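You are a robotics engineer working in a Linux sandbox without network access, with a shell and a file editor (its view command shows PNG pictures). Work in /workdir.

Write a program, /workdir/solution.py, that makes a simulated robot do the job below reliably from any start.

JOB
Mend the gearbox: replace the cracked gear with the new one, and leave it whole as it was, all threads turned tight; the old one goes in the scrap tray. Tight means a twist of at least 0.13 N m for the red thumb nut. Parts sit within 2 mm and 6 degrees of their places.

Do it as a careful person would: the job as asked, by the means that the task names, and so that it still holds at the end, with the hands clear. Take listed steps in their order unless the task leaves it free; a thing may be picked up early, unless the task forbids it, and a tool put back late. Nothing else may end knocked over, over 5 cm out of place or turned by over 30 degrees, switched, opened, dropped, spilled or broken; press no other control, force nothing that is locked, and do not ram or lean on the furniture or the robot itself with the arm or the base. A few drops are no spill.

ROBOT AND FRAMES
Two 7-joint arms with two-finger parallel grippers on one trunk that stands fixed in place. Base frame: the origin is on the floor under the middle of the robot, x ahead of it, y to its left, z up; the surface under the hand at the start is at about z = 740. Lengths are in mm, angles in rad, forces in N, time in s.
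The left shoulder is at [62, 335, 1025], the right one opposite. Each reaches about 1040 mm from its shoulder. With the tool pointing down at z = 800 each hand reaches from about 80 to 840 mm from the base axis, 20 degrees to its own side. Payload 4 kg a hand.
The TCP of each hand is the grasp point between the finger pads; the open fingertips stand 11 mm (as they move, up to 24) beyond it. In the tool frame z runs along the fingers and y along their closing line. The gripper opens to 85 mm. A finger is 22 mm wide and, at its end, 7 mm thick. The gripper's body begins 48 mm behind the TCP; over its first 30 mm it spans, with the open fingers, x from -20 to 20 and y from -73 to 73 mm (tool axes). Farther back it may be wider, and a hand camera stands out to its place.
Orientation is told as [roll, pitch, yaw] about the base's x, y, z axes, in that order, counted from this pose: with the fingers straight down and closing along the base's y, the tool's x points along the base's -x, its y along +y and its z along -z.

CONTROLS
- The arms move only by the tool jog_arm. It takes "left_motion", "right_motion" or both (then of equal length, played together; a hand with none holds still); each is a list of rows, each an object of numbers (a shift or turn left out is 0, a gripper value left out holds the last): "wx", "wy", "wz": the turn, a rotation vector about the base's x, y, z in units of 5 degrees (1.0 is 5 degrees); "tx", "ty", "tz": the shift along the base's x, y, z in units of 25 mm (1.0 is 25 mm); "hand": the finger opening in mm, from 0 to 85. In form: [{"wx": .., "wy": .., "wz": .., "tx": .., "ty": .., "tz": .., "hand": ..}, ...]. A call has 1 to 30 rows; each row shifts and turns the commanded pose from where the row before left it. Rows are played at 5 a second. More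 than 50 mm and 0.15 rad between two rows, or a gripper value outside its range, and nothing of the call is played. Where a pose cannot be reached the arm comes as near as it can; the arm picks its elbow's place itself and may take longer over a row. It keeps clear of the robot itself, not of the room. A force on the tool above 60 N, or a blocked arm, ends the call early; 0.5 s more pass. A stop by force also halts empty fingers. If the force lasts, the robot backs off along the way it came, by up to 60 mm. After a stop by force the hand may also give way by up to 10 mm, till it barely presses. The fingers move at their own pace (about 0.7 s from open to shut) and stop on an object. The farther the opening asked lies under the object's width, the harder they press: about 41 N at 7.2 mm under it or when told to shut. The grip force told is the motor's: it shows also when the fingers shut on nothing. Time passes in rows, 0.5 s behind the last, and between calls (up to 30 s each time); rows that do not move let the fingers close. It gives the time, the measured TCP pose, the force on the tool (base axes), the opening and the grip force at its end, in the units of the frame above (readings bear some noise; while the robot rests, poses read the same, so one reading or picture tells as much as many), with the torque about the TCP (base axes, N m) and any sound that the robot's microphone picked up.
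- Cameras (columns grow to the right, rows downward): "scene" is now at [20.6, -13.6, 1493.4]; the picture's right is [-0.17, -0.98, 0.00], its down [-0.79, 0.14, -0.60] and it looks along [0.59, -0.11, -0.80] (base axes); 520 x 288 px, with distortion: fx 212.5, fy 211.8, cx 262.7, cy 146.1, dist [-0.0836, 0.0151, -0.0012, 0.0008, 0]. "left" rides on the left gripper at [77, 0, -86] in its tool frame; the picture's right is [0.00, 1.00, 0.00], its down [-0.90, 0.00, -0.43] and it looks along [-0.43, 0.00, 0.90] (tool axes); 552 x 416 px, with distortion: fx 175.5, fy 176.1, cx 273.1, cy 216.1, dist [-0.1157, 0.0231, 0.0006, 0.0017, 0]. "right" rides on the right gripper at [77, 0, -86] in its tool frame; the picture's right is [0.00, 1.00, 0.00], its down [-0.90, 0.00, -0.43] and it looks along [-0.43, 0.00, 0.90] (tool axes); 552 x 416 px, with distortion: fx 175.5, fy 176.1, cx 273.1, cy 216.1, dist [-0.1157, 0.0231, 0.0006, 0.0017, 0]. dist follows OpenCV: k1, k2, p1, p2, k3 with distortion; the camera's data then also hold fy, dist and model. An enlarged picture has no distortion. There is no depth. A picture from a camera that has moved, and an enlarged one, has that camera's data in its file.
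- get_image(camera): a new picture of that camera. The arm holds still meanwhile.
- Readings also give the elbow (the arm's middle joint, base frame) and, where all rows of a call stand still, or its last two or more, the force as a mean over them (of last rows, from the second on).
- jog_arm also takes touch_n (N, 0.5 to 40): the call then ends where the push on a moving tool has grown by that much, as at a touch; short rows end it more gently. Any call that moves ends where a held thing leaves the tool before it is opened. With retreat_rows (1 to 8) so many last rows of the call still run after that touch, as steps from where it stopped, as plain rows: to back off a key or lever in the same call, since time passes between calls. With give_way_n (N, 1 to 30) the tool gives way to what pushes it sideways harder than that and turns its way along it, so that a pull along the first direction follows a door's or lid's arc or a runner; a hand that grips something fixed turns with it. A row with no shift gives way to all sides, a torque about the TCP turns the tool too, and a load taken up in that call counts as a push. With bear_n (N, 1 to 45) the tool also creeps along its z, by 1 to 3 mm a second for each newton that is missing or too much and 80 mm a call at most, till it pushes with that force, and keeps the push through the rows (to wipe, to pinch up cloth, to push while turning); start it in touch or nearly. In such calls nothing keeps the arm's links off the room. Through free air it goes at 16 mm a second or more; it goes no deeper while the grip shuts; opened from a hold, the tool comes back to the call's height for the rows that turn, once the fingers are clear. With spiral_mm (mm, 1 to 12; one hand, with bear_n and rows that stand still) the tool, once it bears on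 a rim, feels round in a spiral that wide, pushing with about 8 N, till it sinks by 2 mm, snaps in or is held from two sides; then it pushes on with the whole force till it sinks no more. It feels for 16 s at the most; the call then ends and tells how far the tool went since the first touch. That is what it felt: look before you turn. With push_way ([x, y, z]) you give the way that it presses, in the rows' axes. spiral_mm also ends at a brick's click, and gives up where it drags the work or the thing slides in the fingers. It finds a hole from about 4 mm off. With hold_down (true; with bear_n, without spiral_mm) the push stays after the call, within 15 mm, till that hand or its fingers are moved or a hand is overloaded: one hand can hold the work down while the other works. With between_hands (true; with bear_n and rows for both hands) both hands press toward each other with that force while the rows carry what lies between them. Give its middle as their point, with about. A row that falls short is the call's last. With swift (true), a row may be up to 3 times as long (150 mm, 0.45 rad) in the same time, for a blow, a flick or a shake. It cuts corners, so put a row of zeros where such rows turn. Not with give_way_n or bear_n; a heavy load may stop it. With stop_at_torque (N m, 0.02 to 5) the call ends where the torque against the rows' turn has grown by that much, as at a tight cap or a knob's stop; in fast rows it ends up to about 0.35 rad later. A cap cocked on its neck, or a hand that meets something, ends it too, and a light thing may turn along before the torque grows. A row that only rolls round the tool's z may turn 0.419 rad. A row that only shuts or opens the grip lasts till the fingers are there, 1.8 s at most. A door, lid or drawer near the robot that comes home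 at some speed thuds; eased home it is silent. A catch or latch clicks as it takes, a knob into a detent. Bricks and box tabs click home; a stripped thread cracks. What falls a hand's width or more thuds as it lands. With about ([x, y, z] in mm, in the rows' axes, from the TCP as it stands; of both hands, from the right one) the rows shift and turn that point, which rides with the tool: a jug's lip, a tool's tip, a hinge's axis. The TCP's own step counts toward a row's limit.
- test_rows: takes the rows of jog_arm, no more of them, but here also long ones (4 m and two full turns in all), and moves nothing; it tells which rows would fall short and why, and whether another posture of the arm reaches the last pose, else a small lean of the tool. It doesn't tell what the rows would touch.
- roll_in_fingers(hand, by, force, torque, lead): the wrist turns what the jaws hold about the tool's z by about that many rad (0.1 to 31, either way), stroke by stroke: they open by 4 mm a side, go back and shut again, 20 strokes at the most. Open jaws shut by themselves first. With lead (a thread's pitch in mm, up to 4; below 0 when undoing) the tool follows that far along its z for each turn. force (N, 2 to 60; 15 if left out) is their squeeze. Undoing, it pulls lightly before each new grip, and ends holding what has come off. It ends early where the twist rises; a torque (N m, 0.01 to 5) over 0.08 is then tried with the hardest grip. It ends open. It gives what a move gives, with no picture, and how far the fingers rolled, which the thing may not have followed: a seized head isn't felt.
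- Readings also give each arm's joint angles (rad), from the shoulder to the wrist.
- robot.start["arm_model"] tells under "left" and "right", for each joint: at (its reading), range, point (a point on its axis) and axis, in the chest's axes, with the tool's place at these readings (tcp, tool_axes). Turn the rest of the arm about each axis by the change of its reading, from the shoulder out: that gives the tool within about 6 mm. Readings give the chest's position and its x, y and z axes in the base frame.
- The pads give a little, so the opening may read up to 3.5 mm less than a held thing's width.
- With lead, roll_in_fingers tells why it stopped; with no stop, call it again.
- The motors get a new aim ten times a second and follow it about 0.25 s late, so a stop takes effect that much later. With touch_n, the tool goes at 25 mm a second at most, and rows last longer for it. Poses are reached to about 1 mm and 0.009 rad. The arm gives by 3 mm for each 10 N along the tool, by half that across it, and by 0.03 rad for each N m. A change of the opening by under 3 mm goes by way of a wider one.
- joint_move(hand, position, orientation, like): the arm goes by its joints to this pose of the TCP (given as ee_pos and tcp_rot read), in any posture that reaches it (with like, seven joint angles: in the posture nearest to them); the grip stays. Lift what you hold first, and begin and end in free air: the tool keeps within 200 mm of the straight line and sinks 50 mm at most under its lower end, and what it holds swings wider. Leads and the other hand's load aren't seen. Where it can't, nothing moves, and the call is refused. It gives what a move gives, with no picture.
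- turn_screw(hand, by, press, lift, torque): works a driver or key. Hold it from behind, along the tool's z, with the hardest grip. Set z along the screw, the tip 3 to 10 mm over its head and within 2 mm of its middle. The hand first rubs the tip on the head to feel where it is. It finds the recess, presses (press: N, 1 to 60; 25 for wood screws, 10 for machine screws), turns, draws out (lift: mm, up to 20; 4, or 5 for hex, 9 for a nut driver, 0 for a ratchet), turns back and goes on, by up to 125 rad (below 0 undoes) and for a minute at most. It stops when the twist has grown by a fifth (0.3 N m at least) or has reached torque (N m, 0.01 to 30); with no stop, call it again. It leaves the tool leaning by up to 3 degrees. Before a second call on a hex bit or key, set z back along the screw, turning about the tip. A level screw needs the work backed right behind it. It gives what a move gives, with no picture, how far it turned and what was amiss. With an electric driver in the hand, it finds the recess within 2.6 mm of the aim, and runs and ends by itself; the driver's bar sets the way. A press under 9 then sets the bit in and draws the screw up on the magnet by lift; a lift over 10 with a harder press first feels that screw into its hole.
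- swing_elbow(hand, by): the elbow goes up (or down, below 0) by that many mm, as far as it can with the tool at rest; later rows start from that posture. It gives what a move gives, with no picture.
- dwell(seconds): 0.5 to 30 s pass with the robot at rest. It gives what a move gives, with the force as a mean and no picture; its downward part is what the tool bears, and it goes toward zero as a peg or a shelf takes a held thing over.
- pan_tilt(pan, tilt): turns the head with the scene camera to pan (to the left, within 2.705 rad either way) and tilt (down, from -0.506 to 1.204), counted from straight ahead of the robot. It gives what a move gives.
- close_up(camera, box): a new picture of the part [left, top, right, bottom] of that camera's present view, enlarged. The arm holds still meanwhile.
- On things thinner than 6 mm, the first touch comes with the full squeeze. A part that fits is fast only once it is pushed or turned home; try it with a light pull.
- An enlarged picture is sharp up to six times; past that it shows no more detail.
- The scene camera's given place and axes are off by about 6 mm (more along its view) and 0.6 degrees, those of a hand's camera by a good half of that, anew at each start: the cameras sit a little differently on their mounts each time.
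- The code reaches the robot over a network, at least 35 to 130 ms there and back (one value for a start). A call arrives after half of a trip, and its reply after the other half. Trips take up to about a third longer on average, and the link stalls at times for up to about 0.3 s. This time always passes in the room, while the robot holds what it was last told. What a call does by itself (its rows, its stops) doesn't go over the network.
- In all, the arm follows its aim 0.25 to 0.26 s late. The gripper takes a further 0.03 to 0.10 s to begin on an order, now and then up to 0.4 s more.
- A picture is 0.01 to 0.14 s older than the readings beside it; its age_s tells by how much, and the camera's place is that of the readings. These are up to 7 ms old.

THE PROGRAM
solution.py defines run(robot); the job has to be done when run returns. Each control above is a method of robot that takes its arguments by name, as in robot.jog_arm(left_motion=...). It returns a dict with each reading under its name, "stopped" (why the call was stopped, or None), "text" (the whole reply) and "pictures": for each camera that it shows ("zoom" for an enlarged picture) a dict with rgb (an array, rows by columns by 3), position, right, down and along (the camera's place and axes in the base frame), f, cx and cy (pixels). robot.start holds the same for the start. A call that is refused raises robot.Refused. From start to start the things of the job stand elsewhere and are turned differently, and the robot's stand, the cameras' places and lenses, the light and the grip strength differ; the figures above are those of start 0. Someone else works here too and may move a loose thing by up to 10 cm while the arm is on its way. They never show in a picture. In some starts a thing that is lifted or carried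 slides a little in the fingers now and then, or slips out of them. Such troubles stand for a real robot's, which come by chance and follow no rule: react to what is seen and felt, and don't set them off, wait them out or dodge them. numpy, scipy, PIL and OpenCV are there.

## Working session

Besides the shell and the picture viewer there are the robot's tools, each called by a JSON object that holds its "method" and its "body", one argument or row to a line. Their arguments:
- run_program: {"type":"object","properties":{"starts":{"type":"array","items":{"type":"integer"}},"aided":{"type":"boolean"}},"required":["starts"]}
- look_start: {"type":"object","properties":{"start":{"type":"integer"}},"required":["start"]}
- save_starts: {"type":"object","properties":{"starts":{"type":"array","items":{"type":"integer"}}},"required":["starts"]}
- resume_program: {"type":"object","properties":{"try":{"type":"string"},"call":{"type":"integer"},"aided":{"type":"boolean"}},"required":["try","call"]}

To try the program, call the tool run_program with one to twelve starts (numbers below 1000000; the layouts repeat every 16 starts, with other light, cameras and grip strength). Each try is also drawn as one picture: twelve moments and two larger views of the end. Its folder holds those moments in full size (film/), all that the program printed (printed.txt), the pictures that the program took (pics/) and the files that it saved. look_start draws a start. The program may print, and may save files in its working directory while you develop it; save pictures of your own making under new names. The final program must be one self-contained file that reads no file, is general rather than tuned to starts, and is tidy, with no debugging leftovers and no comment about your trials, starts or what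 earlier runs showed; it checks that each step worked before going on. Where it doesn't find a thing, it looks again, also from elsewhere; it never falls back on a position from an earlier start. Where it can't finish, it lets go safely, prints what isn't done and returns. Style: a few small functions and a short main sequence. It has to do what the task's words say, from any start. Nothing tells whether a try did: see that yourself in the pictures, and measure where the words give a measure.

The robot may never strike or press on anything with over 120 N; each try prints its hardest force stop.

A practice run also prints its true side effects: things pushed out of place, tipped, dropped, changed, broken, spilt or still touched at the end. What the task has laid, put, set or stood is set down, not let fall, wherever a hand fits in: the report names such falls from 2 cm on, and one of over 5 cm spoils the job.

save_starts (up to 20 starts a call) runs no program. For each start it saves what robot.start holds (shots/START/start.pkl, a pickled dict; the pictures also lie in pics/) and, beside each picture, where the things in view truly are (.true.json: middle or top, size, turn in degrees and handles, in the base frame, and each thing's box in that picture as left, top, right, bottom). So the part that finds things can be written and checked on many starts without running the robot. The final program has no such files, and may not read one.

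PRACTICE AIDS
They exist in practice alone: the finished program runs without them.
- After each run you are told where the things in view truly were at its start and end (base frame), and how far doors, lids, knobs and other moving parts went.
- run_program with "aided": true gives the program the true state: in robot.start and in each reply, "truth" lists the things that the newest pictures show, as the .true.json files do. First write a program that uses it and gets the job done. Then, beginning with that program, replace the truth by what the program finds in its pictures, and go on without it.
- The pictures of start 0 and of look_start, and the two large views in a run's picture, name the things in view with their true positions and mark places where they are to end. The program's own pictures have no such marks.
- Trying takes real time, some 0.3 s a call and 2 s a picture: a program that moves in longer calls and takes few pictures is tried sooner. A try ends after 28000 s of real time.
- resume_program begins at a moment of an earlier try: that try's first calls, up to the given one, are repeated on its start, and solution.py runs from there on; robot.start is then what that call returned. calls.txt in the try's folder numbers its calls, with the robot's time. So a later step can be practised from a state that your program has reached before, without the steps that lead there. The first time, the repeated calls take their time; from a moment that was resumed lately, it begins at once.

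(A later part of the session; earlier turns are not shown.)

View /workdir/m1.png

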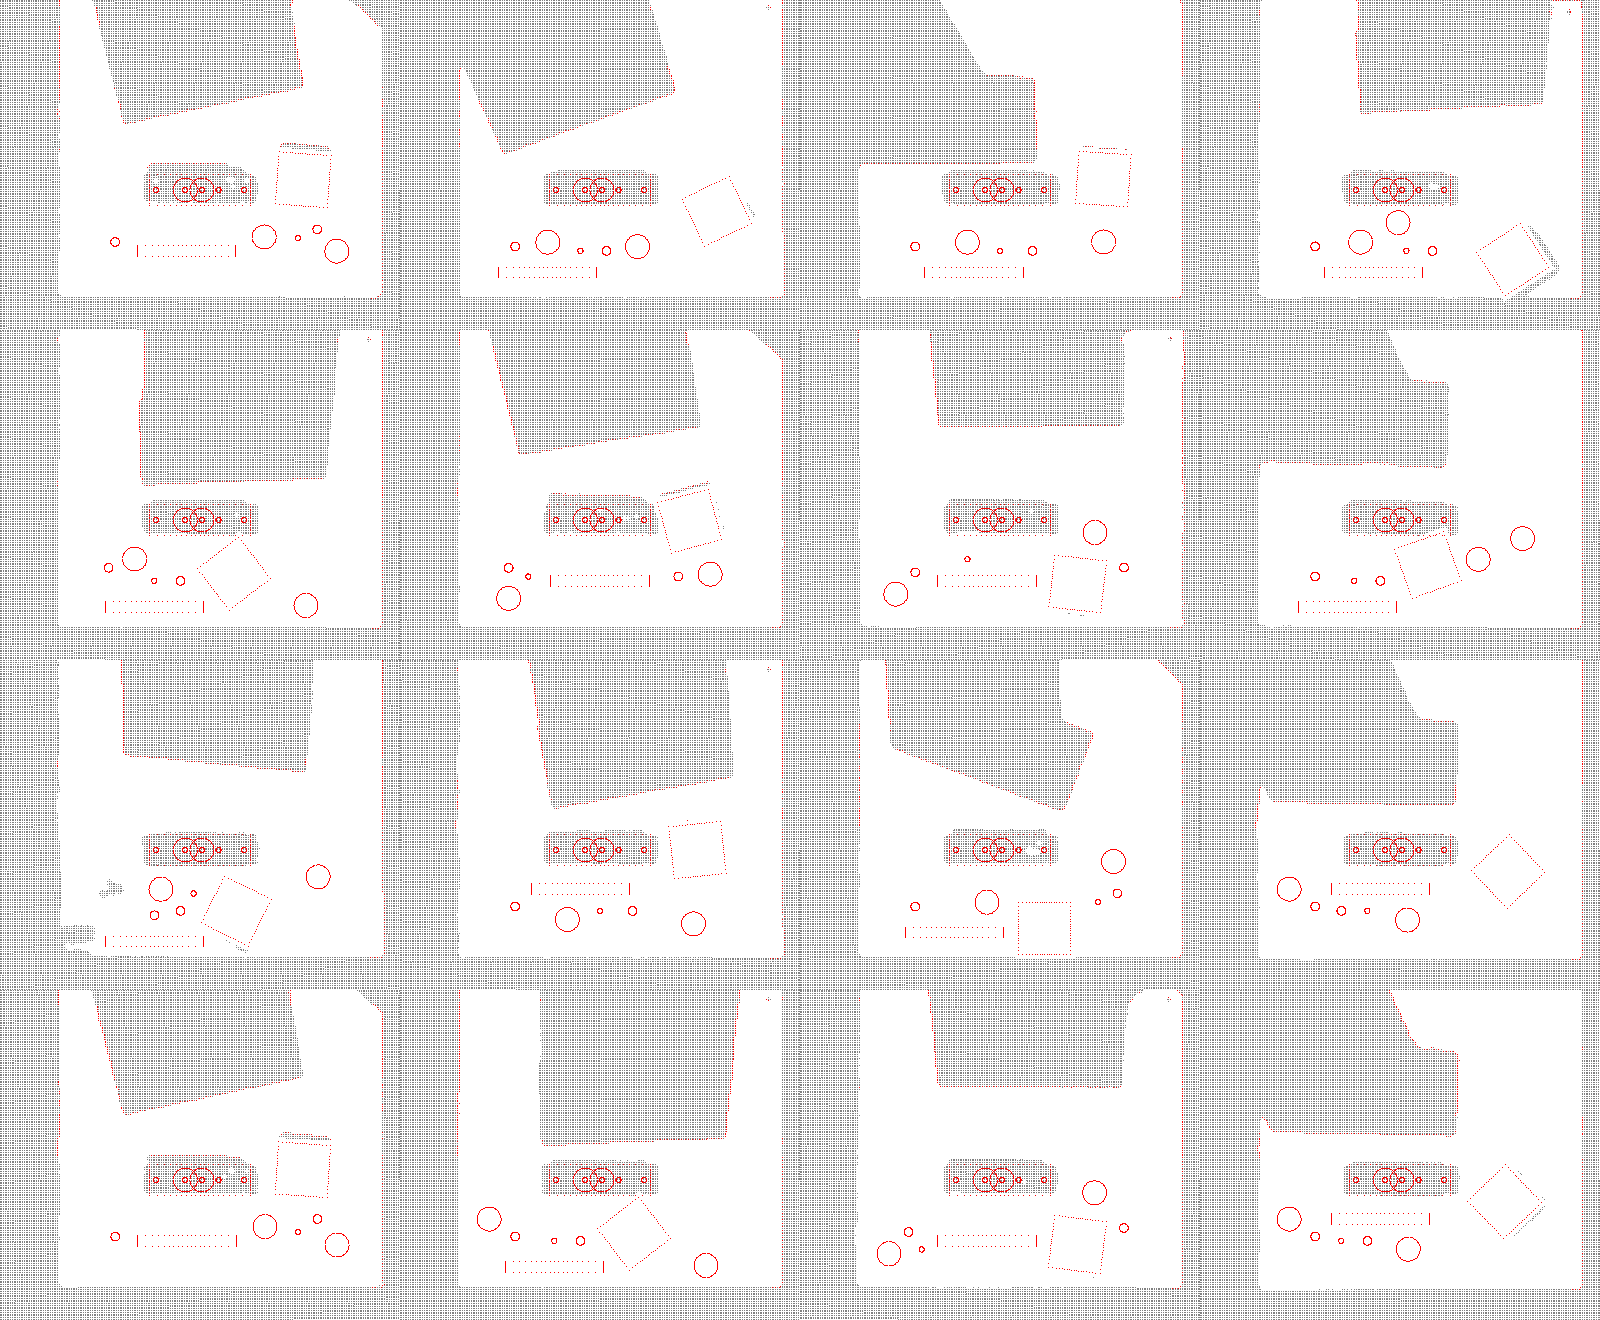

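```bash
cd /workdir && wc -l main.py && sed -n 1,420p main.py
```

```text
819 main.py
"""Mend the gearbox: strip it, scrap the cracked gear, fit the new one and build it up again.

The right arm does the work and its hand camera does the seeing. Lengths are in mm, angles in rad.
A part's place is the middle of its underside. The hand's yaw is 0 with its fingers closing along y;
its lean turns it about that closing line, with the wrist going away from the camera.
"""
from collections import namedtuple
from dataclasses import dataclass
from itertools import permutations

import cv2
import numpy as np
from scipy.optimize import least_squares
from scipy.spatial import cKDTree
from scipy.spatial.transform import Rotation

UP = np.array([0.0, 0.0, 1.0])

# The robot.
SHOULDER = np.array([62.0, -335.0, 1025.0])
WRIST, FINGERTIP, CAMERA = 309.0, 24.3, 77.0    # from the TCP
FOLDED_ARM = 256.0                              # the wrist comes no nearer to the shoulder
ELBOW_UP = [0.2, 0.2, 0.0, 1.5, 0.0, 1.45, -1.8]
ACROSS = np.pi / 2                              # the yaw at which the fingers close along x
LEFT_REST = np.array([380.0, 420.0, 1120.0])
# The fingers, their links, the gripper, the wrist and the camera, as boxes that reach back to the arm:
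# the middle and half the size along x, half the size along the closing line, and the front end.
HAND_BOXES = np.array([[0, 13, 9, -24], [0, 17, 30, 14], [0, 22, 54, 32], [0, 44, 34, 76], [-72, 32, 18, 62]])

# The bench, and heights over it.
BENCH = np.array([450.0, -100.0, 740.0])
LOOKOUTS = [(430, -70, 1060), (430, -270, 1060), (430, 110, 1060)]
OTHER_LOOKOUTS = [(540, -100, 1090), (340, -100, 1060), (520, -300, 1090)]
TRAVEL, SHAFT_TOP, BAR_TOP, TRAY_FLOOR = 150.0, 88.0, 90.7, 4.0

# The gearbox: along its bar from the middle, aside from that toward the robot, and up from the bench.
STUD = 102.0
SHAFTS = np.array([-42.6, -4.4, 33.8])
DECK = np.array([116.0, 36.0, 35.0])            # the top corner of the plate, which stands on legs
# The outlines of what stays on it, as (along, length, breadth, height): the deck, the white gear, the posts.
FIXTURES = [(0, 232, 72, 30), (0, 232, 72, 35), (SHAFTS[2], 55, 55, 45),
            *((along, 12, 12, height) for along in (-STUD, *SHAFTS, STUD) for height in (60, 90))]

# The thumb nuts.
LOW_YAW, STROKE = 0.55, 2.4
THREAD = 34.0                   # a nut that is home has turned in at least this far
TIGHT = 0.28                    # N m

HUES = {'red': (0, 18), 'yellow': (42, 25), 'green': (130, 35)}

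Blob = namedtuple('Blob', 'centre length breadth angle')


class Mishap(Exception):
    """A step did not work."""


@dataclass(eq=False)
class Part:
    name: str
    colour: str
    length: float
    breadth: float
    rim: float                  # height of its outline as seen from above
    height: float
    width: float = 0.0          # between the fingers
    reach: float = 0.0          # height at which the fingertips end
    along: float = 0.0          # its seat, along the bar
    level: float = 0.0          # its seat, over the bench
    seated: bool = True         # it is to be felt for on its seat first
    place: np.ndarray = None    # where it was last seen, put or lost
    angle: float = ACROSS       # of its length; of its bore if it is toppled
    toppled: bool = False

    @property
    def small(self):
        return self.length < 25


def heading(angle):
    return np.array([np.cos(angle), np.sin(angle), 0.0])


def at_height(point, z):
    return np.array([point[0], point[1], z])


def apart(a, b):
    """Distance as seen from above."""
    return np.linalg.norm(a[:2] - b[:2])


def attitude(yaw, lean=0.0):
    return Rotation.from_euler('ZY', [yaw, lean])


def outline(length, breadth, angle=0.0):
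    """Points round a level shape. The small things of the job are round and the large ones square."""
    points = np.array([heading(turn) for turn in np.arange(72) * np.pi / 36])
    if length > 100:
        points /= np.abs(points).max(1, keepdims=True)
    return attitude(angle).apply(points * [length / 2, breadth / 2, 0])


# ---------------------------------------------------------------- seeing

def colour_mask(rgb, colour):
    rgb = np.maximum(rgb, 0) + 3
    hue, saturation, value = cv2.split(cv2.cvtColor(rgb, cv2.COLOR_RGB2HSV))
    if colour in HUES:
        middle, spread = HUES[colour]
        return (np.abs((hue - middle + 180) % 360 - 180) < spread) & (saturation > 0.33)
    blueness = np.uint8(100 * np.clip(np.log(rgb[..., 2] / rgb[..., 0]) + 0.3, 0, 1)) * (value > 25)
    mat = blueness > cv2.threshold(blueness[blueness > 0], 0, 1, cv2.THRESH_OTSU)[0]
    return mat if colour == 'mat' else ~mat & (saturation < 0.33)


def morph(mask, operation, size):
    disc = cv2.getStructuringElement(cv2.MORPH_ELLIPSE, (size, size))
    return cv2.morphologyEx(mask.astype(np.uint8), operation, disc)


def contours(mask):
    return cv2.findContours(mask, cv2.RETR_EXTERNAL, cv2.CHAIN_APPROX_NONE)[0]


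def solid(mask, grain):
    """The mask without its cracks, holes and specks."""
    mask = morph(mask, cv2.MORPH_CLOSE, grain)
    return morph(cv2.drawContours(mask, contours(mask), -1, 1, cv2.FILLED), cv2.MORPH_OPEN, grain)


def ring(radius):
    """The brightness slopes around a dark disc."""
    offsets = np.mgrid[-17:18, -17:18].transpose(1, 2, 0)
    distance = np.linalg.norm(offsets, axis=2, keepdims=True) + 1e-6
    weight = np.exp(-(distance - radius) ** 2 / 2)
    return (offsets / distance * weight / weight.sum()).astype(np.float32)


class View:
    """A picture and its camera, corrected by the shift and turn of the camera on its mount."""

    def __init__(self, picture, mount):
        self.picture = picture
        axes = np.column_stack([picture['right'], picture['down'], picture['along']])
        self.origin = picture['position'] + axes @ mount[:3]
        self.axes = axes @ Rotation.from_rotvec(mount[3:]).as_matrix()

    def project(self, points):
        lens = self.picture
        local = (points - self.origin) @ self.axes
        flat = local[..., :2] / np.maximum(local[..., 2:], 1)
        if 'dist' in lens:
            square = (flat ** 2).sum(-1, keepdims=True)
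            flat = flat * (1 + lens['dist'][0] * square + lens['dist'][1] * square ** 2)
        return flat * [lens['f'], lens.get('fy', lens['f'])] + [lens['cx'], lens['cy']]

    def plan(self, centre, half, step):
        """The colours on a level square around centre, and the points that they belong to."""
        ticks = np.arange(-half, half, step)
        points = np.dstack(np.meshgrid(ticks, ticks, 0.0, indexing='ij')) + centre
        pixels = self.project(points).astype(np.float32)
        return cv2.remap(self.picture['rgb'].astype(np.float32), pixels, None, cv2.INTER_CUBIC), points

    def blobs(self, colour, centre, half, step, grain=0):
        """The patches of one colour on that square; with a grain, as solid shapes."""
        rgb, points = self.plan(centre, half, step)
        mask = colour_mask(rgb, colour)
        mask = solid(mask, grain) if grain else morph(mask, cv2.MORPH_OPEN, 3)
        found = []
        for edge in cv2.findContours(mask, cv2.RETR_LIST, cv2.CHAIN_APPROX_NONE)[0]:
            edge = edge[:, 0, ::-1].astype(np.float32) * np.float32(step)
            if cv2.contourArea(edge, oriented=True) > 20:
                moments, (_, sides, degrees) = cv2.moments(edge), cv2.minAreaRect(edge)
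                middle = points[0, 0] + np.array([moments['m10'], moments['m01'], 0]) / moments['m00']
                angle = np.radians(degrees + 90 * (sides[1] > sides[0]))
                found.append(Blob(middle, max(sides) + step, min(sides) + step, angle))
        return found

    def circles(self, centre, half, radius, tint=(1, 1, 1)):
        """The middles of the dark discs of about that radius on that square, the clearest first."""
        step = radius / 12
        rgb, points = self.plan(centre, half + 19 * step, step)
        slope = np.dstack(np.gradient(cv2.GaussianBlur(rgb @ np.float32(tint), (0, 0), 1)))
        slope /= cv2.dilate(np.linalg.norm(slope, axis=2), np.ones((7, 7)))[..., None] + 1
        score = np.max([cv2.matchTemplate(slope, ring(size), cv2.TM_CCORR) for size in (10, 11, 12, 13, 14.3)], 0)
        peaks = (score == cv2.dilate(score, np.ones((25, 25)))) & (score > 0.42)
        found = []
        for i, j in sorted(np.argwhere(peaks[2:-2, 2:-2]), key=lambda peak: -score[tuple(peak + 2)]):
            weight = np.maximum(score[i:i + 5, j:j + 5, None] - 0.85 * score[i + 2, j + 2], 0)
            found.append((points[i + 17:i + 22, j + 17:j + 22] * weight).sum((0, 1)) / weight.sum())
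        return found


def spot_gearbox(view):
    """Two red nuts with the green and the yellow gear between them: their middle and direction."""
    def centres(colour, height, least, most):
        blobs = view.blobs(colour, BENCH + height * UP, 480, 1.5)
        return [blob.centre for blob in blobs if least < blob.length < most]

    gears = [centres('green', 63, 20, 75), centres('yellow', 53, 15, 75)]
    for first, second in permutations(centres('red', 98, 14, 42), 2):
        middle, axis = (first + second) / 2, (second - first) / apart(first, second)
        if abs(apart(first, second) - 2 * STUD) < 20 and all(
                any(apart(gear, middle + along * axis) < 35 for gear in seen) for seen, along in zip(gears, SHAFTS)):
            return middle, axis
    return None


def shaft_holes(view, middle, axis):
    """The bar's three inner holes, in the order of the axis."""
    span = SHAFTS[2] - SHAFTS[0]
    for first, second, third in permutations(view.circles(middle, 66, 3.45)[:12], 3):
        if apart(first + third, 2 * second) < 3 and apart((third - first) / span, axis) < 0.25:
            return np.array([first, second, third])
    return None


def solve_mount(sightings, middle, axis):
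    """The camera's error on its mount and the middle hole, from the holes' pixels in several pictures."""
    def misses(guess):
        mount, holes = guess[:6], guess[6:9] + np.outer([-1, 0, 1], guess[9:])
        offsets = [(View(picture, mount).project(holes) - pixels).ravel() for picture, pixels in sightings]
        return np.concatenate(offsets + [mount[:3] / 10, mount[3:] / 0.02])

    guess = np.concatenate([np.zeros(6), middle, axis * (SHAFTS[1] - SHAFTS[0])])
    best = least_squares(misses, guess, loss='soft_l1', f_scale=0.5, x_scale='jac')
    if len(sightings) < 5 or np.median(np.abs(best.fun)) > 1:
        raise Mishap('the views of the bar do not agree')
    return best.x[:6], best.x[6:9]


def spot_bar(view, middle):
    """The loose bar, by its five holes; their uneven spacing tells its ends apart."""
    holes = view.circles(middle, 150, 3.45)[:16]
    for first, last in permutations(holes, 2):
        centre, axis = (first + last) / 2, (last - first) / apart(first, last)
        if abs(apart(first, last) - 2 * STUD) < 5 and sum(
                any(apart(hole, centre + along * axis) < 2 for hole in holes) for along in SHAFTS) >= 2:
            return Blob(centre, 2 * STUD, 0, np.arctan2(axis[1], axis[0]))
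    return None


def is_cracked(view, centre):
    """The worn gear has a dark ring inside its teeth."""
    rgb, points = view.plan(centre, 23, 0.3)
    distance = np.linalg.norm(points - centre, axis=2)
    groove, face = (np.median(rgb[np.abs(distance - radius) < 0.4, 0]) for radius in (21, 19))
    return groove < 0.8 * face


# ---------------------------------------------------------------- moving

def row(shift=(0, 0, 0), turn=(0, 0, 0)):
    values = [*np.divide(shift, 25), *np.degrees(turn) / 5]
    return {key: float(value) for key, value in zip(('tx', 'ty', 'tz', 'wx', 'wy', 'wz'), values) if value}


def spin(angle, step=0.25):
    """Rows that turn the hand about the vertical, so slowly that the elbow need not swing out to help."""
    count = int(np.ceil(abs(angle) / step))
    return [row(turn=angle / count * UP) for _ in range(count)]


def tcp_for(part, place, yaw, lean=0.0):
    """Where the TCP is while the hand holds a part that rests at that place."""
    height = (1.2 if part.toppled else part.reach) + 11 * abs(np.sin(lean))
    fingertip = place + height * UP - 5 * np.sin(lean) * heading(yaw)
    return fingertip + FINGERTIP * attitude(yaw, lean).apply(UP)


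def crowding(obstacles, tcp, turn, opening):
    """How deeply the obstacles would reach into the hand."""
    x, y, z = turn.apply(obstacles - tcp, inverse=True).T[..., None]
    middle, half_x, half_y, front = HAND_BOXES.T
    depth = np.min([half_x - np.abs(x - middle), half_y + opening / 2 - np.abs(y), z - front], 0)
    return depth.max(0, initial=0).sum()


class Hand:
    """The right hand and its camera. Every move checks that the hand's load is still in it."""

    def __init__(self, robot):
        self.robot, self.reading = robot, robot.start
        self.mount = np.zeros(6)
        self.load = None
        self.first_pose = self.position, self.rotation

    @property
    def position(self):
        return np.array(self.reading['right_ee_pos'])

    @property
    def rotation(self):
        return Rotation.from_euler('xyz', self.reading['right_tcp_rot'])

    @property
    def yaw(self):
        """Counted on past half a turn, as the wrist is wound."""
        yaw, wound = self.rotation.as_euler('ZYX')[0], self.reading['right_joint angles'][6] + np.pi
        return yaw + 2 * np.pi * round((wound - yaw) / (2 * np.pi))

    @property
    def lean(self):
        return self.rotation.as_euler('ZYX')[1]

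    def holds(self, part):
        widths = np.array([part.width, part.height if part.toppled else part.width])
        return np.abs(widths - self.reading['right_grip_width']).min() < 3

    def play(self, rows, **options):
        """Runs the rows and tells whether something stopped them."""
        for first in range(0, len(rows), 30):
            self.reading = self.robot.jog_arm(right_motion=rows[first:first + 30], **options)
            if self.load and not self.holds(self.load):
                part, self.load = self.load, None
                part.place = at_height(self.position, part.place[2])
                raise Mishap(f'the {part.name} slipped out of the fingers')
            if self.reading['stopped']:
                return True
        return False

    def turns_to(self, yaw, lean):
        """The angle to spin by first, and the turn that is left after that."""
        swing = yaw - self.yaw if abs(yaw - self.yaw) > 0.1 else 0.0
        return swing, (attitude(yaw, lean) * (attitude(swing) * self.rotation).inv()).as_rotvec()

    def go(self, position, yaw=None, lean=None, step=40, **options):
        """Spins to that yaw, then goes straight to that position. Tells whether something stopped it."""
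        swing, turn = self.turns_to(self.yaw if yaw is None else yaw, self.lean if lean is None else lean)
        shift = position - self.position
        count = int(max(np.linalg.norm(shift) / step, np.linalg.norm(turn) / 0.12)) + 1
        rows = spin(swing, 0.25 if abs(self.lean) < 0.02 else 0.12) + [row(shift / count, turn / count)] * count
        return self.play(rows + [{}], **options)

    def can_go(self, positions, yaw, lean):
        swing, turn = self.turns_to(yaw, lean)
        first, *others = np.diff([self.position, *positions], axis=0)
        rows = spin(swing) + [row(first, turn)] + [row(shift) for shift in others]
        return 'every row is in reach' in self.robot.test_rows(right_motion=rows)['text']

    def settle(self, position, yaw, lean=0.0):
        """Goes there and works off what the arm falls short by."""
        self.go(position, yaw, lean)
        for _ in range(4):
            if np.linalg.norm(position - self.position) < 0.5:
                return
            self.play([row(np.clip(0.7 * (position - self.position), -3, 3)), {}])
        if np.linalg.norm(position - self.position) > 2:
            raise Mishap('the hand does not get to its place')

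    def lower(self, position, step=5, **pose):
        """Feels its way down to that position. Gives the height at which it touched something, over it."""
        touched = self.go(position, step=step, touch_n=4, **pose)
        return max(self.position[2] - position[2], 0.01) if touched else 0.0

    def tug(self, rows):
        """Runs the rows, then tells by a light pull whether the gripped thing is fast."""
        self.play(rows + [row(4 * UP), {}, {}])
        force = self.reading.get('right_mean force', self.reading['right_contact_force'])
        fast = force[2] < -2 or self.go(self.position + 8 * UP, step=3, touch_n=8)
        if fast:
            self.play([row(-4 * UP)])
        return fast

    def grip(self, opening):
        self.load = None
        self.play([{'hand': float(opening)}, {}, {}])

    def look(self, centre, half):
        """An enlarged picture of the level square around centre."""
        first_position, first_rotation = self.first_pose
        edge = centre + half * outline(2, 2)
        as_at_first = first_position + (first_rotation * self.rotation.inv()).apply(edge - self.position)
        whole = self.robot.start['pictures']['right']
        pixels = View(whole, self.mount).project(as_at_first)
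        box = np.clip([pixels.min(0) - 3, pixels.max(0) + 3], 0, whole['rgb'].shape[1::-1])
        reply = self.robot.close_up(camera='right', box=box.astype(int).ravel().tolist())
        return View(reply['pictures']['zoom'], self.mount)

    def survey(self, lookouts):
        """Wide pictures of the bench from high up."""
        views = []
        for lookout in lookouts:
            self.go(np.array(lookout), ACROSS, 0.0)
            views.append(View(self.robot.get_image(camera='right')['pictures']['right'], self.mount))
        return views


def take_up_posture(hand):
    """Puts the left hand aside and gives the right arm a raised elbow and an unwound wrist."""
    shift = LEFT_REST - hand.reading['left_ee_pos']
    count = int(np.linalg.norm(shift) / 40) + 1
    hand.robot.jog_arm(left_motion=[row(shift[2] / 4 * UP)] * 4 + [row(at_height(shift, 0) / count)] * count)
    hand.reading = hand.robot.swing_elbow(hand='right', by=60)
    middle = np.array([440.0, -240.0, 1090.0])
    hand.go(middle)
    hand.reading = hand.robot.joint_move(hand='right', position=middle.tolist(), orientation=[0, 0, ACROSS],
                                         like=ELBOW_UP)


# ---------------------------------------------------------------- the job

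class Job:
    """The parts, what is known of the bench, and the steps of the repair."""

    def __init__(self, robot):
        self.hand = Hand(robot)
        self.nuts = [Part('thumb nut', 'red', 20, 20, 12, 12, 18.7, 2.5, along, 90) for along in (-STUD, STUD)]
        self.bar = Part('bar', 'grey', 226, 24, 8, 8, 24, 1.2, 0, 82)
        self.sleeve = Part('sleeve', 'yellow', 12, 12, 19, 19, 12, 3.2, SHAFTS[1], 63)
        self.green = Part('green gear', 'green', 55, 55, 8, 27, 20, 10.2, SHAFTS[0], 55)
        self.cracked = Part('cracked gear', 'yellow', 55, 55, 8, 18, 27, 9.2, SHAFTS[1], 45)
        self.new = Part('new gear', 'yellow', 55, 55, 8, 18, 27, 9.2, SHAFTS[1], 45, seated=False)
        self.tray = Part('scrap tray', 'red', 120, 120, 28, 28, seated=False)
        self.parts = [*self.nuts, self.bar, self.sleeve, self.green, self.cracked, self.new, self.tray]
        self.origin, self.yaw = BENCH, ACROSS   # the gearbox's middle on the bench, and its direction
        self.taken = self.walls = None          # where the mat is not free, and what stands tall around it
        self.tilt = 0.0                         # the lean at which the hand's load is to be set down
```

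```bash
cd /workdir && sed -n 420,900p main.py
```

```text
        self.tilt = 0.0                         # the lean at which the hand's load is to be set down

    def seat(self, part):
        return self.origin + part.along * heading(self.yaw) + part.level * UP

    def local(self, points):
        """Along, aside and up, in the gearbox's axes."""
        return attitude(-self.yaw).apply(points - self.origin).T

    def over(self, point):
        return at_height(point, self.origin[2] + TRAVEL)

    def rise(self):
        """Lifts the hand to its travelling height; from the edge of the deck it first draws away."""
        hand = self.hand
        along, aside, height = self.local(hand.position - FINGERTIP * hand.rotation.apply(UP))
        overlap = DECK[1] + max(hand.load.breadth / 2 + 4 if hand.load else 0, 16) - abs(aside)
        if overlap > 0 and height < DECK[2] - 5 and abs(along) < DECK[0]:
            away = np.sign(aside) * overlap * heading(self.yaw + ACROSS)
            hand.go(hand.position + away + 2 * UP, step=5, touch_n=4)
        if hand.position[2] < self.origin[2] + TRAVEL - 3:
            hand.go(self.over(hand.position), step=15)
        if abs(hand.lean) > 0.1 and not hand.load:
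            hand.go(hand.position, lean=0.0)

    def attempt(self, step, *parts):
        """Does a step; after a mishap it frees the hand and begins the step anew."""
        for tries_left in range(9, -1, -1):
            try:
                return step(*parts)
            except Mishap as mishap:
                print(mishap)
                self.free_hand()
                if not tries_left:
                    raise

    def free_hand(self):
        """Puts down whatever the hand holds, at worst right where it is, and lifts the hand clear."""
        hand = self.hand
        for tries_left in range(3, -1, -1):
            try:
                if hand.load and tries_left:
                    self.park(hand.load)
                elif hand.load:
                    hand.load.place = at_height(hand.position, self.origin[2])
                    hand.lower(hand.load.place)
            except Mishap as mishap:
                print(mishap)
        hand.grip(np.clip(hand.reading['right_grip_width'] + 8, 26, 85))
        self.rise()

    # Finding things

    def find_gearbox(self):
        views = self.hand.survey(LOOKOUTS)
        found = next(filter(None, map(spot_gearbox, views)), None)
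        if not found:
            found = next(filter(None, map(spot_gearbox, self.hand.survey(OTHER_LOOKOUTS))), None)
        if not found:
            raise Mishap('the gearbox is not in sight')
        middle, axis = found
        hole = self.calibrate(at_height(middle + SHAFTS[1] * axis, BENCH[2] + BAR_TOP), axis)
        self.origin, self.yaw = hole - SHAFTS[1] * axis - BAR_TOP * UP, np.arctan2(axis[1], axis[0])
        first, second = (self.nut_top(nut) for nut in self.nuts)
        if abs(apart(first, second) - 2 * STUD) > 2:
            raise Mishap('the nuts are not where the bar puts them')
        self.origin = at_height((first + second) / 2, self.origin[2])
        self.yaw = np.arctan2(*(second - first)[1::-1])
        self.map_bench([View(view.picture, self.hand.mount) for view in views])

    def calibrate(self, middle, axis):
        """Looks at the bar's holes from all round, to learn how the camera sits. Gives the middle hole."""
        sightings = []
        for yaw, lean, aside, distance in ((ACROSS, 0, 50, 170), (ACROSS, 0, 70, 85), (ACROSS, 0.4, 40, 80),
                                           (ACROSS, -0.4, 40, 80), (ACROSS, 0, 10, 70), (0.5, 0, 70, 75),
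                                           (0.5, 0, 40, 150), (2.8, 0, 40, 150), (2.8, 0, 60, 70)):
            self.hand.go(middle + attitude(yaw, lean).apply([aside, 0, distance]), yaw, lean)
            view = self.hand.look(middle, 58 if sightings else 75)
            holes = shaft_holes(view, middle, axis)
            if holes is not None:
                sightings.append((view.picture, view.project(holes)))
                middle = holes[1] if len(sightings) == 1 else middle
        self.hand.mount, hole = solve_mount(sightings, middle, axis)
        return hole

    def nut_top(self, nut):
        top = self.seat(nut) + nut.height * UP
        self.hand.go(self.over(top + 60 * heading(ACROSS)), ACROSS, 0.0)
        circles = self.hand.look(top, 25).circles(top, 10, 9.8, tint=(-1, 1, 0))
        if not circles:
            raise Mishap('a thumb nut is not on its stud')
        return circles[0]

    def map_bench(self, views):
        """Notes where the mat is free, what stands behind it and to its right, and where the loose things lie."""
        plans = [view.plan(self.origin, 520, 4) for view in views]
        points = plans[0][1].reshape(-1, 3)
        mat = np.any([morph(colour_mask(rgb, 'mat'), cv2.MORPH_OPEN, 3) for rgb, _ in plans], 0)
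        border, taken = morph(mat, cv2.MORPH_GRADIENT, 3).ravel(), morph(~mat, cv2.MORPH_OPEN, 3).ravel() > 0
        self.taken = cKDTree(points[taken])
        for part in self.parts:
            part.place, part.angle = self.seat(part), self.yaw
        for part in (self.new, self.tray):
            for blob in self.candidates(part, views)[:1]:
                part.place, part.angle = blob.centre - part.rim * UP, blob.angle
                taken &= np.abs(attitude(-part.angle).apply(points - part.place)).max(1) > part.length / 2 + 10
        along, aside, _ = self.local(points)
        feet = points[taken & (border > 0) & ((aside < -52) | (along < -390))][::2]
        self.taken = cKDTree(points[taken])
        self.walls = np.vstack([feet + height * UP for height in (30, 120, 220)])

    def candidates(self, part, views):
        """What the wide views show on the mat that is something like that part, the likeliest first."""
        around = (0.7 * part.length + 12) * outline(2, 2) - part.rim * UP
        blobs = [blob for view in views for blob in view.blobs(part.colour, self.origin + part.rim * UP, 500, 1.2)
                 if 0.7 * part.length - 4 < blob.length < 1.2 * part.length + 16
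                 and blob.breadth < 1.2 * part.breadth + 16
                 and np.mean(self.taken.query(blob.centre + around)[0] > 3) > 0.4]
        blobs.sort(key=lambda blob: abs(blob.breadth - part.breadth) + apart(blob.centre, part.place) / 60)
        found = []
        for blob in blobs:
            if all(apart(blob.centre, other.centre) > 20 for other in found):
                found.append(blob)
        return found[:4]

    def guesses(self, part):
        """Where to look for a part: where it was, where a look over the bench shows its like, and on the deck."""
        yield part.place
        yield from (blob.centre for blob in self.candidates(part, self.hand.survey(LOOKOUTS)))
        yield from (self.origin + along * heading(self.yaw) for along in (-80, 0, 80) if part.small)
        yield from (blob.centre for blob in self.candidates(part, self.hand.survey(OTHER_LOOKOUTS)))

    def locate(self, part):
        if not any(self.close_in(part, guess) for guess in self.guesses(part)) and not self.peek(part):
            part.seated = True
            raise Mishap(f'the {part.name} is not in sight')

    def close_in(self, part, guess):
        """Brings the camera straight over the part, if that lies near the guess, and notes how it lies."""
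        for _ in range(4):
            on_deck = part.small and np.all(np.abs(self.local(guess))[:2] < DECK[:2])
            top = at_height(guess, self.origin[2] + on_deck * DECK[2] + part.rim)
            blob = self.sight_bar(top) if part is self.bar else self.sight(part, top)
            if blob is None:
                return False
            guess = blob.centre - part.rim * UP
            if apart(guess, top) < 8:
                part.place, part.toppled = guess, part.small and blob.length > 1.3 * blob.breadth
                part.angle = blob.angle + ACROSS * (part.toppled and part.height < part.breadth)
                return True
        return False

    def sight(self, part, top):
        self.hand.go(self.over(top + CAMERA * heading(ACROSS)), ACROSS, 0.0)
        half = part.length / 2 + 50
        view = self.hand.look(top, half)
        shapes = [(part.breadth, part.length)] + part.small * [sorted((part.breadth, part.height))]
        blobs = view.blobs(part.colour, top, half, part.breadth / 40, grain=9)
        for blob in sorted(blobs, key=lambda blob: apart(blob.centre, top)):
            misfit = np.abs(np.subtract(shapes, (blob.breadth, blob.length))).max(1).min()
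            if misfit < 2 + 0.06 * part.length + 0.25 * apart(blob.centre, top) and (
                    part not in (self.new, self.cracked) or is_cracked(view, blob.centre) == (part is self.cracked)):
                return blob
        return None

    def sight_bar(self, top):
        self.hand.go(self.over(top + 45 * heading(ACROSS)) + 40 * UP, ACROSS, 0.0)
        return spot_bar(self.hand.look(top, 150), top)

    def peek(self, part):
        """Looks in under the deck from the front, and notes the part's place if it is there."""
        front, axis = heading(self.yaw + ACROSS), heading(self.yaw)
        edge = self.origin + DECK[1] * front + 7 * UP
        lookout = edge + 110 * front + 52 * axis + 65 * UP
        self.hand.go(self.over(lookout), self.yaw, 0.0)
        self.hand.lower(lookout)
        blobs = [blob for centre in (edge - 48 * axis, edge + 48 * axis)
                 for blob in self.hand.look(centre, 70).blobs(part.colour, centre, 70, 0.4, grain=9)
                 if abs((blob.centre - edge) @ front) < 24 and 0.7 * part.length < blob.length < part.length + 24]
        self.rise()
        if blobs:
            part.place = max(blobs, key=lambda blob: blob.length * blob.breadth).centre - 7 * UP
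            part.toppled, part.angle = part.small, self.yaw + ACROSS
        return bool(blobs)

    # Planning

    def obstacles(self, part):
        """Points on everything that the hand must keep off while it handles that part."""
        fixtures = [self.origin + along * heading(self.yaw) + height * UP + outline(length, breadth, self.yaw)
                    for along, length, breadth, height in FIXTURES]
        others = [other.place + other.height * UP + outline(other.length, other.breadth, other.angle)
                  for other in self.parts if other is not part]
        return np.vstack([self.walls, *fixtures, *others])

    def way_in(self, part, place, yaw, lean):
        """The TCP's way to the part: down from above, and for the last bit along the fingers."""
        tcp = tcp_for(part, place, yaw, lean)
        near = tcp + 35 * attitude(yaw, lean).apply(UP)
        return self.over(near), near, tcp

    def choose(self, part, options):
        """Of the (cost, place, yaw, lean), the best that leaves the hand room and that the arm can reach."""
        def total(option):
            cost, place, yaw, lean = option
            tcp, turn = tcp_for(part, place, yaw, lean), attitude(yaw, lean)
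            stretch = np.linalg.norm(tcp + WRIST * turn.apply(UP) - SHOULDER)
            strain = 20 * max(FOLDED_ARM - stretch, 0) + abs(lean) * max(stretch - 600, 0) + 10 * abs(yaw - ACROSS)
            return cost + strain + 60 * crowding(obstacles, tcp, turn, part.width + 14)

        obstacles = self.obstacles(part)
        for _, *pose in sorted(options, key=total)[:150]:
            if self.hand.can_go(self.way_in(part, *pose), *pose[1:]):
                return pose
        raise Mishap(f'the arm finds no way with the {part.name}')

    def grips(self, part, place):
        """The ways to hold the part there. A toppled one is best taken from the side and leaning back."""
        def cost(yaw, lean):
            skew = abs(np.sin(yaw - part.angle)) + abs(np.sin(2 * (yaw - part.angle)))
            return 150 * skew + 200 * abs(lean + 0.42) if part.toppled else 200 * abs(lean)

        yaws = part.angle + np.arange(-2 * np.pi, 2 * np.pi, 2 * np.pi if part is self.bar else np.pi / 16)
        leans = np.arange(-8, 20) * 0.06
        return [(cost(yaw, lean), place, yaw, lean) for yaw in yaws if -0.05 < yaw < 3.6 for lean in leans]

    def free_spots(self, part):
        """Places on the mat with room for the part, at the least cost if near its seat and well clear of all else."""
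        spots = self.origin + np.mgrid[-240:-89:10, -360:360:15, 0:1].reshape(3, -1).T
        spots = spots[np.hypot(*(spots - SHOULDER).T[:2]) > 345]
        edges = spots[:, None] + outline(part.length, part.breadth, self.yaw)
        others = [at_height(other.place, self.origin[2]) + scale * outline(other.length, other.breadth, other.angle)
                  for other in self.parts if other is not part or part.toppled for scale in (1, 0.67, 0.33)]
        wide, room = (tree.query(edges)[0].min(1) for tree in (self.taken, cKDTree(np.vstack(others))))
        costs = 0.15 * np.linalg.norm(spots - self.seat(part), axis=1) - wide - 4 * np.minimum(room, 32)
        return [(costs[index], spots[index]) for index in np.flatnonzero(np.minimum(wide, room) > 15)]

    # Handling

    def grasp(self, part):
        """Takes the part from its seat or from wherever it lies, and lifts it. Tells whether the grip is square."""
        hand, place, yaw, lean = self.hand, self.seat(part), self.yaw, 0.0
        if not part.seated:
            self.locate(part)
            place, yaw, lean = self.choose(part, self.grips(part, part.place))
        above, near, tcp = self.way_in(part, place, yaw, lean)
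        hand.grip(part.width + 14)
        if hand.go(above, yaw, lean, **({} if part.seated else {'touch_n': 6})) or hand.lower(near, yaw=yaw, lean=lean):
            raise Mishap(f'the way to the {part.name} is blocked')
        short = hand.lower(tcp, yaw=yaw, lean=lean)
        hand.settle(tcp + (short > 1) * (short + 1.5) * (near - tcp) / (near - tcp)[2], yaw, lean)
        hand.grip(0)
        if not hand.holds(part):
            part.seated = False
            raise Mishap(f'the fingers missed the {part.name}')
        if part.seated and part in self.nuts:
            self.unscrew(part)
        hand.load, self.tilt = part, lean + ACROSS * (part.toppled and lean < -0.33)
        self.rise()
        return not (lean or part.toppled or short > 1)

    def take(self, part):
        if not self.grasp(part):
            raise Mishap(f'the {part.name} needs a fresh grip')

    def set_down(self, part, place, yaw, lean):
        hand, tcp = self.hand, tcp_for(part, place, yaw, lean)
        hand.go(self.over(tcp), yaw, lean)
        short = hand.lower(tcp + 12 * UP, yaw=yaw, lean=lean)
        if short:
            self.taken = cKDTree(np.vstack([self.taken.data, place]))
            raise Mishap(f'something is in the way of the {part.name}')
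        hand.lower(tcp - 6 * UP, step=3, yaw=yaw, lean=lean)
        hand.grip(part.width + 14)
        part.place, part.angle, part.seated = place, yaw, False
        self.rise()

    def park(self, part):
        """Sets the held part down on a free spot, upright if the grip allows."""
        self.rise()
        yaws = np.arange(0.6, 3, 0.3) if self.tilt and part is not self.bar else [self.yaw]
        options = [(cost, spot, yaw, self.tilt) for cost, spot in self.free_spots(part) for yaw in yaws]
        self.set_down(part, *self.choose(part, options))

    def slide_on(self, part):
        """Lowers the held part onto its seat, feeling for the shaft and rocking it till its teeth mesh."""
        hand, tcp = self.hand, tcp_for(part, self.seat(part), self.yaw)
        rock = 0.015 if part is self.bar else 0.3
        hand.settle(tcp + (SHAFT_TOP - part.level + (20 if part is self.bar else 12)) * UP, self.yaw)
        for angle in (rock, -2 * rock, 2 * rock, -2 * rock, rock, None):
            hand.lower(at_height(hand.position, tcp[2] - 7), step=3)
            gap = hand.position[2] - tcp[2]
            if -5 < gap < 1.5:
                return
            if angle is None or gap < 0:
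                break
            if gap > SHAFT_TOP - part.level - 3:
                hand.play([{}] * 3, bear_n=6, spiral_mm=3)
            else:
                hand.play(spin(angle, 0.03), bear_n=4)
        raise Mishap(f'the {part.name} does not go down to its seat')

    def regrip(self, nut, yaw, turned):
        """Opens, swings round to that yaw, and gives the rows that grip the nut, undone that far, squarely."""
        hand = self.hand
        hand.play([{'hand': 29.0}] + spin(yaw - hand.yaw))
        tcp = tcp_for(nut, self.seat(nut), yaw) + turned / (2 * np.pi) * UP
        level = (attitude(hand.yaw) * hand.rotation.inv()).as_rotvec()
        return [row(0.5 * (tcp - hand.position), 0.3 * level), {'hand': 0.0}]

    def unscrew(self, nut):
        """Turns the nut up, stroke by stroke, till it follows a light pull."""
        for stroke in range(24):
            fast = self.hand.tug(self.regrip(nut, LOW_YAW, min(stroke, 15) * STROKE) + spin(STROKE))
            if not self.hand.holds(nut):
                break
            if not fast:
                return
        raise Mishap('the thumb nut does not come off')

    def start_thread(self, nut):
        """Turns the held nut on the tip of its stud till the thread has caught."""
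        hand, tcp = self.hand, tcp_for(nut, self.seat(nut), self.yaw)
        for _ in range(3):
            hand.settle(tcp + 16 * UP, LOW_YAW + STROKE)
            if not 2 < hand.lower(tcp, step=3) < 9:
                break
            hand.play(spin(-STROKE), bear_n=5)
            if hand.tug([]):
                hand.load = None
                return
        raise Mishap('the thumb nut does not catch its thread')

    def screw_on(self, nut):
        """Runs the nut down in strokes, then rolls it till it has stood the full twist twice in a row."""
        hand, turned, stands = self.hand, STROKE, 0
        self.start_thread(nut)
        for _ in range(22):
            if turned < THREAD:
                rows = self.regrip(nut, LOW_YAW + STROKE, THREAD + 3 - turned)
                hand.play(rows + spin(-STROKE) + [{}], stop_at_torque=TIGHT)
                turned += (LOW_YAW + STROKE - hand.yaw) * hand.holds(nut)
        if turned < THREAD:
            raise Mishap('the thumb nut does not run down its thread')
        for _ in range(16):
            hand.play(self.regrip(nut, 2.0, 0))
            if not hand.holds(nut):
                break
            hand.reading = hand.robot.roll_in_fingers(hand='right', by=2.0, lead=1.0, force=30, torque=TIGHT)
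            stands = stands + 1 if 'rose to the torque asked for' in hand.reading['text'] else 0
            if stands == 3 or stands == 2 and hand.reading['fingers rolled'] < 0.3:
                return
        raise Mishap('the thumb nut does not get tight')

    # Steps

    def take_off(self, part):
        self.grasp(part)
        self.park(part)

    def scrap(self, gear):
        self.take(gear)
        self.locate(self.tray)
        self.set_down(gear, *self.choose(gear, self.grips(gear, self.tray.place + TRAY_FLOOR * UP)))
        self.locate(self.tray)
        self.close_in(gear, self.tray.place)
        if apart(gear.place, self.tray.place) > 42:
            raise Mishap(f'the {gear.name} is not in the tray')

    def put_on(self, part):
        self.take(part)
        part.seated = True
        self.hand.go(self.over(self.seat(part)), self.yaw, 0.0)
        if part in self.nuts:
            self.screw_on(part)
        else:
            self.slide_on(part)
        self.hand.grip(part.width + 12)
        part.place, part.angle = self.seat(part), self.yaw
        self.rise()


def run(robot):
    job = Job(robot)
    steps = [(job.find_gearbox,)]
    steps += [(job.take_off, part) for part in (*job.nuts, job.bar, job.sleeve, job.green)]
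    steps += [(job.scrap, job.cracked)]
    steps += [(job.put_on, part) for part in (job.new, job.green, job.sleeve, job.bar, *job.nuts)]
    try:
        take_up_posture(job.hand)
        while steps:
            job.attempt(*steps[0])
            steps.pop(0)
        print('The gearbox is mended and the cracked gear lies in the scrap tray.')
    except (Mishap, robot.Refused) as reason:
        print(f'Stopped: {reason}. Not done:')
        for step, *parts in steps:
            print(' ', step.__name__.replace('_', ' '), *(part.name for part in parts))
        job.free_hand()
    job.hand.go(np.array(LOOKOUTS[0]), ACROSS, 0.0)
```

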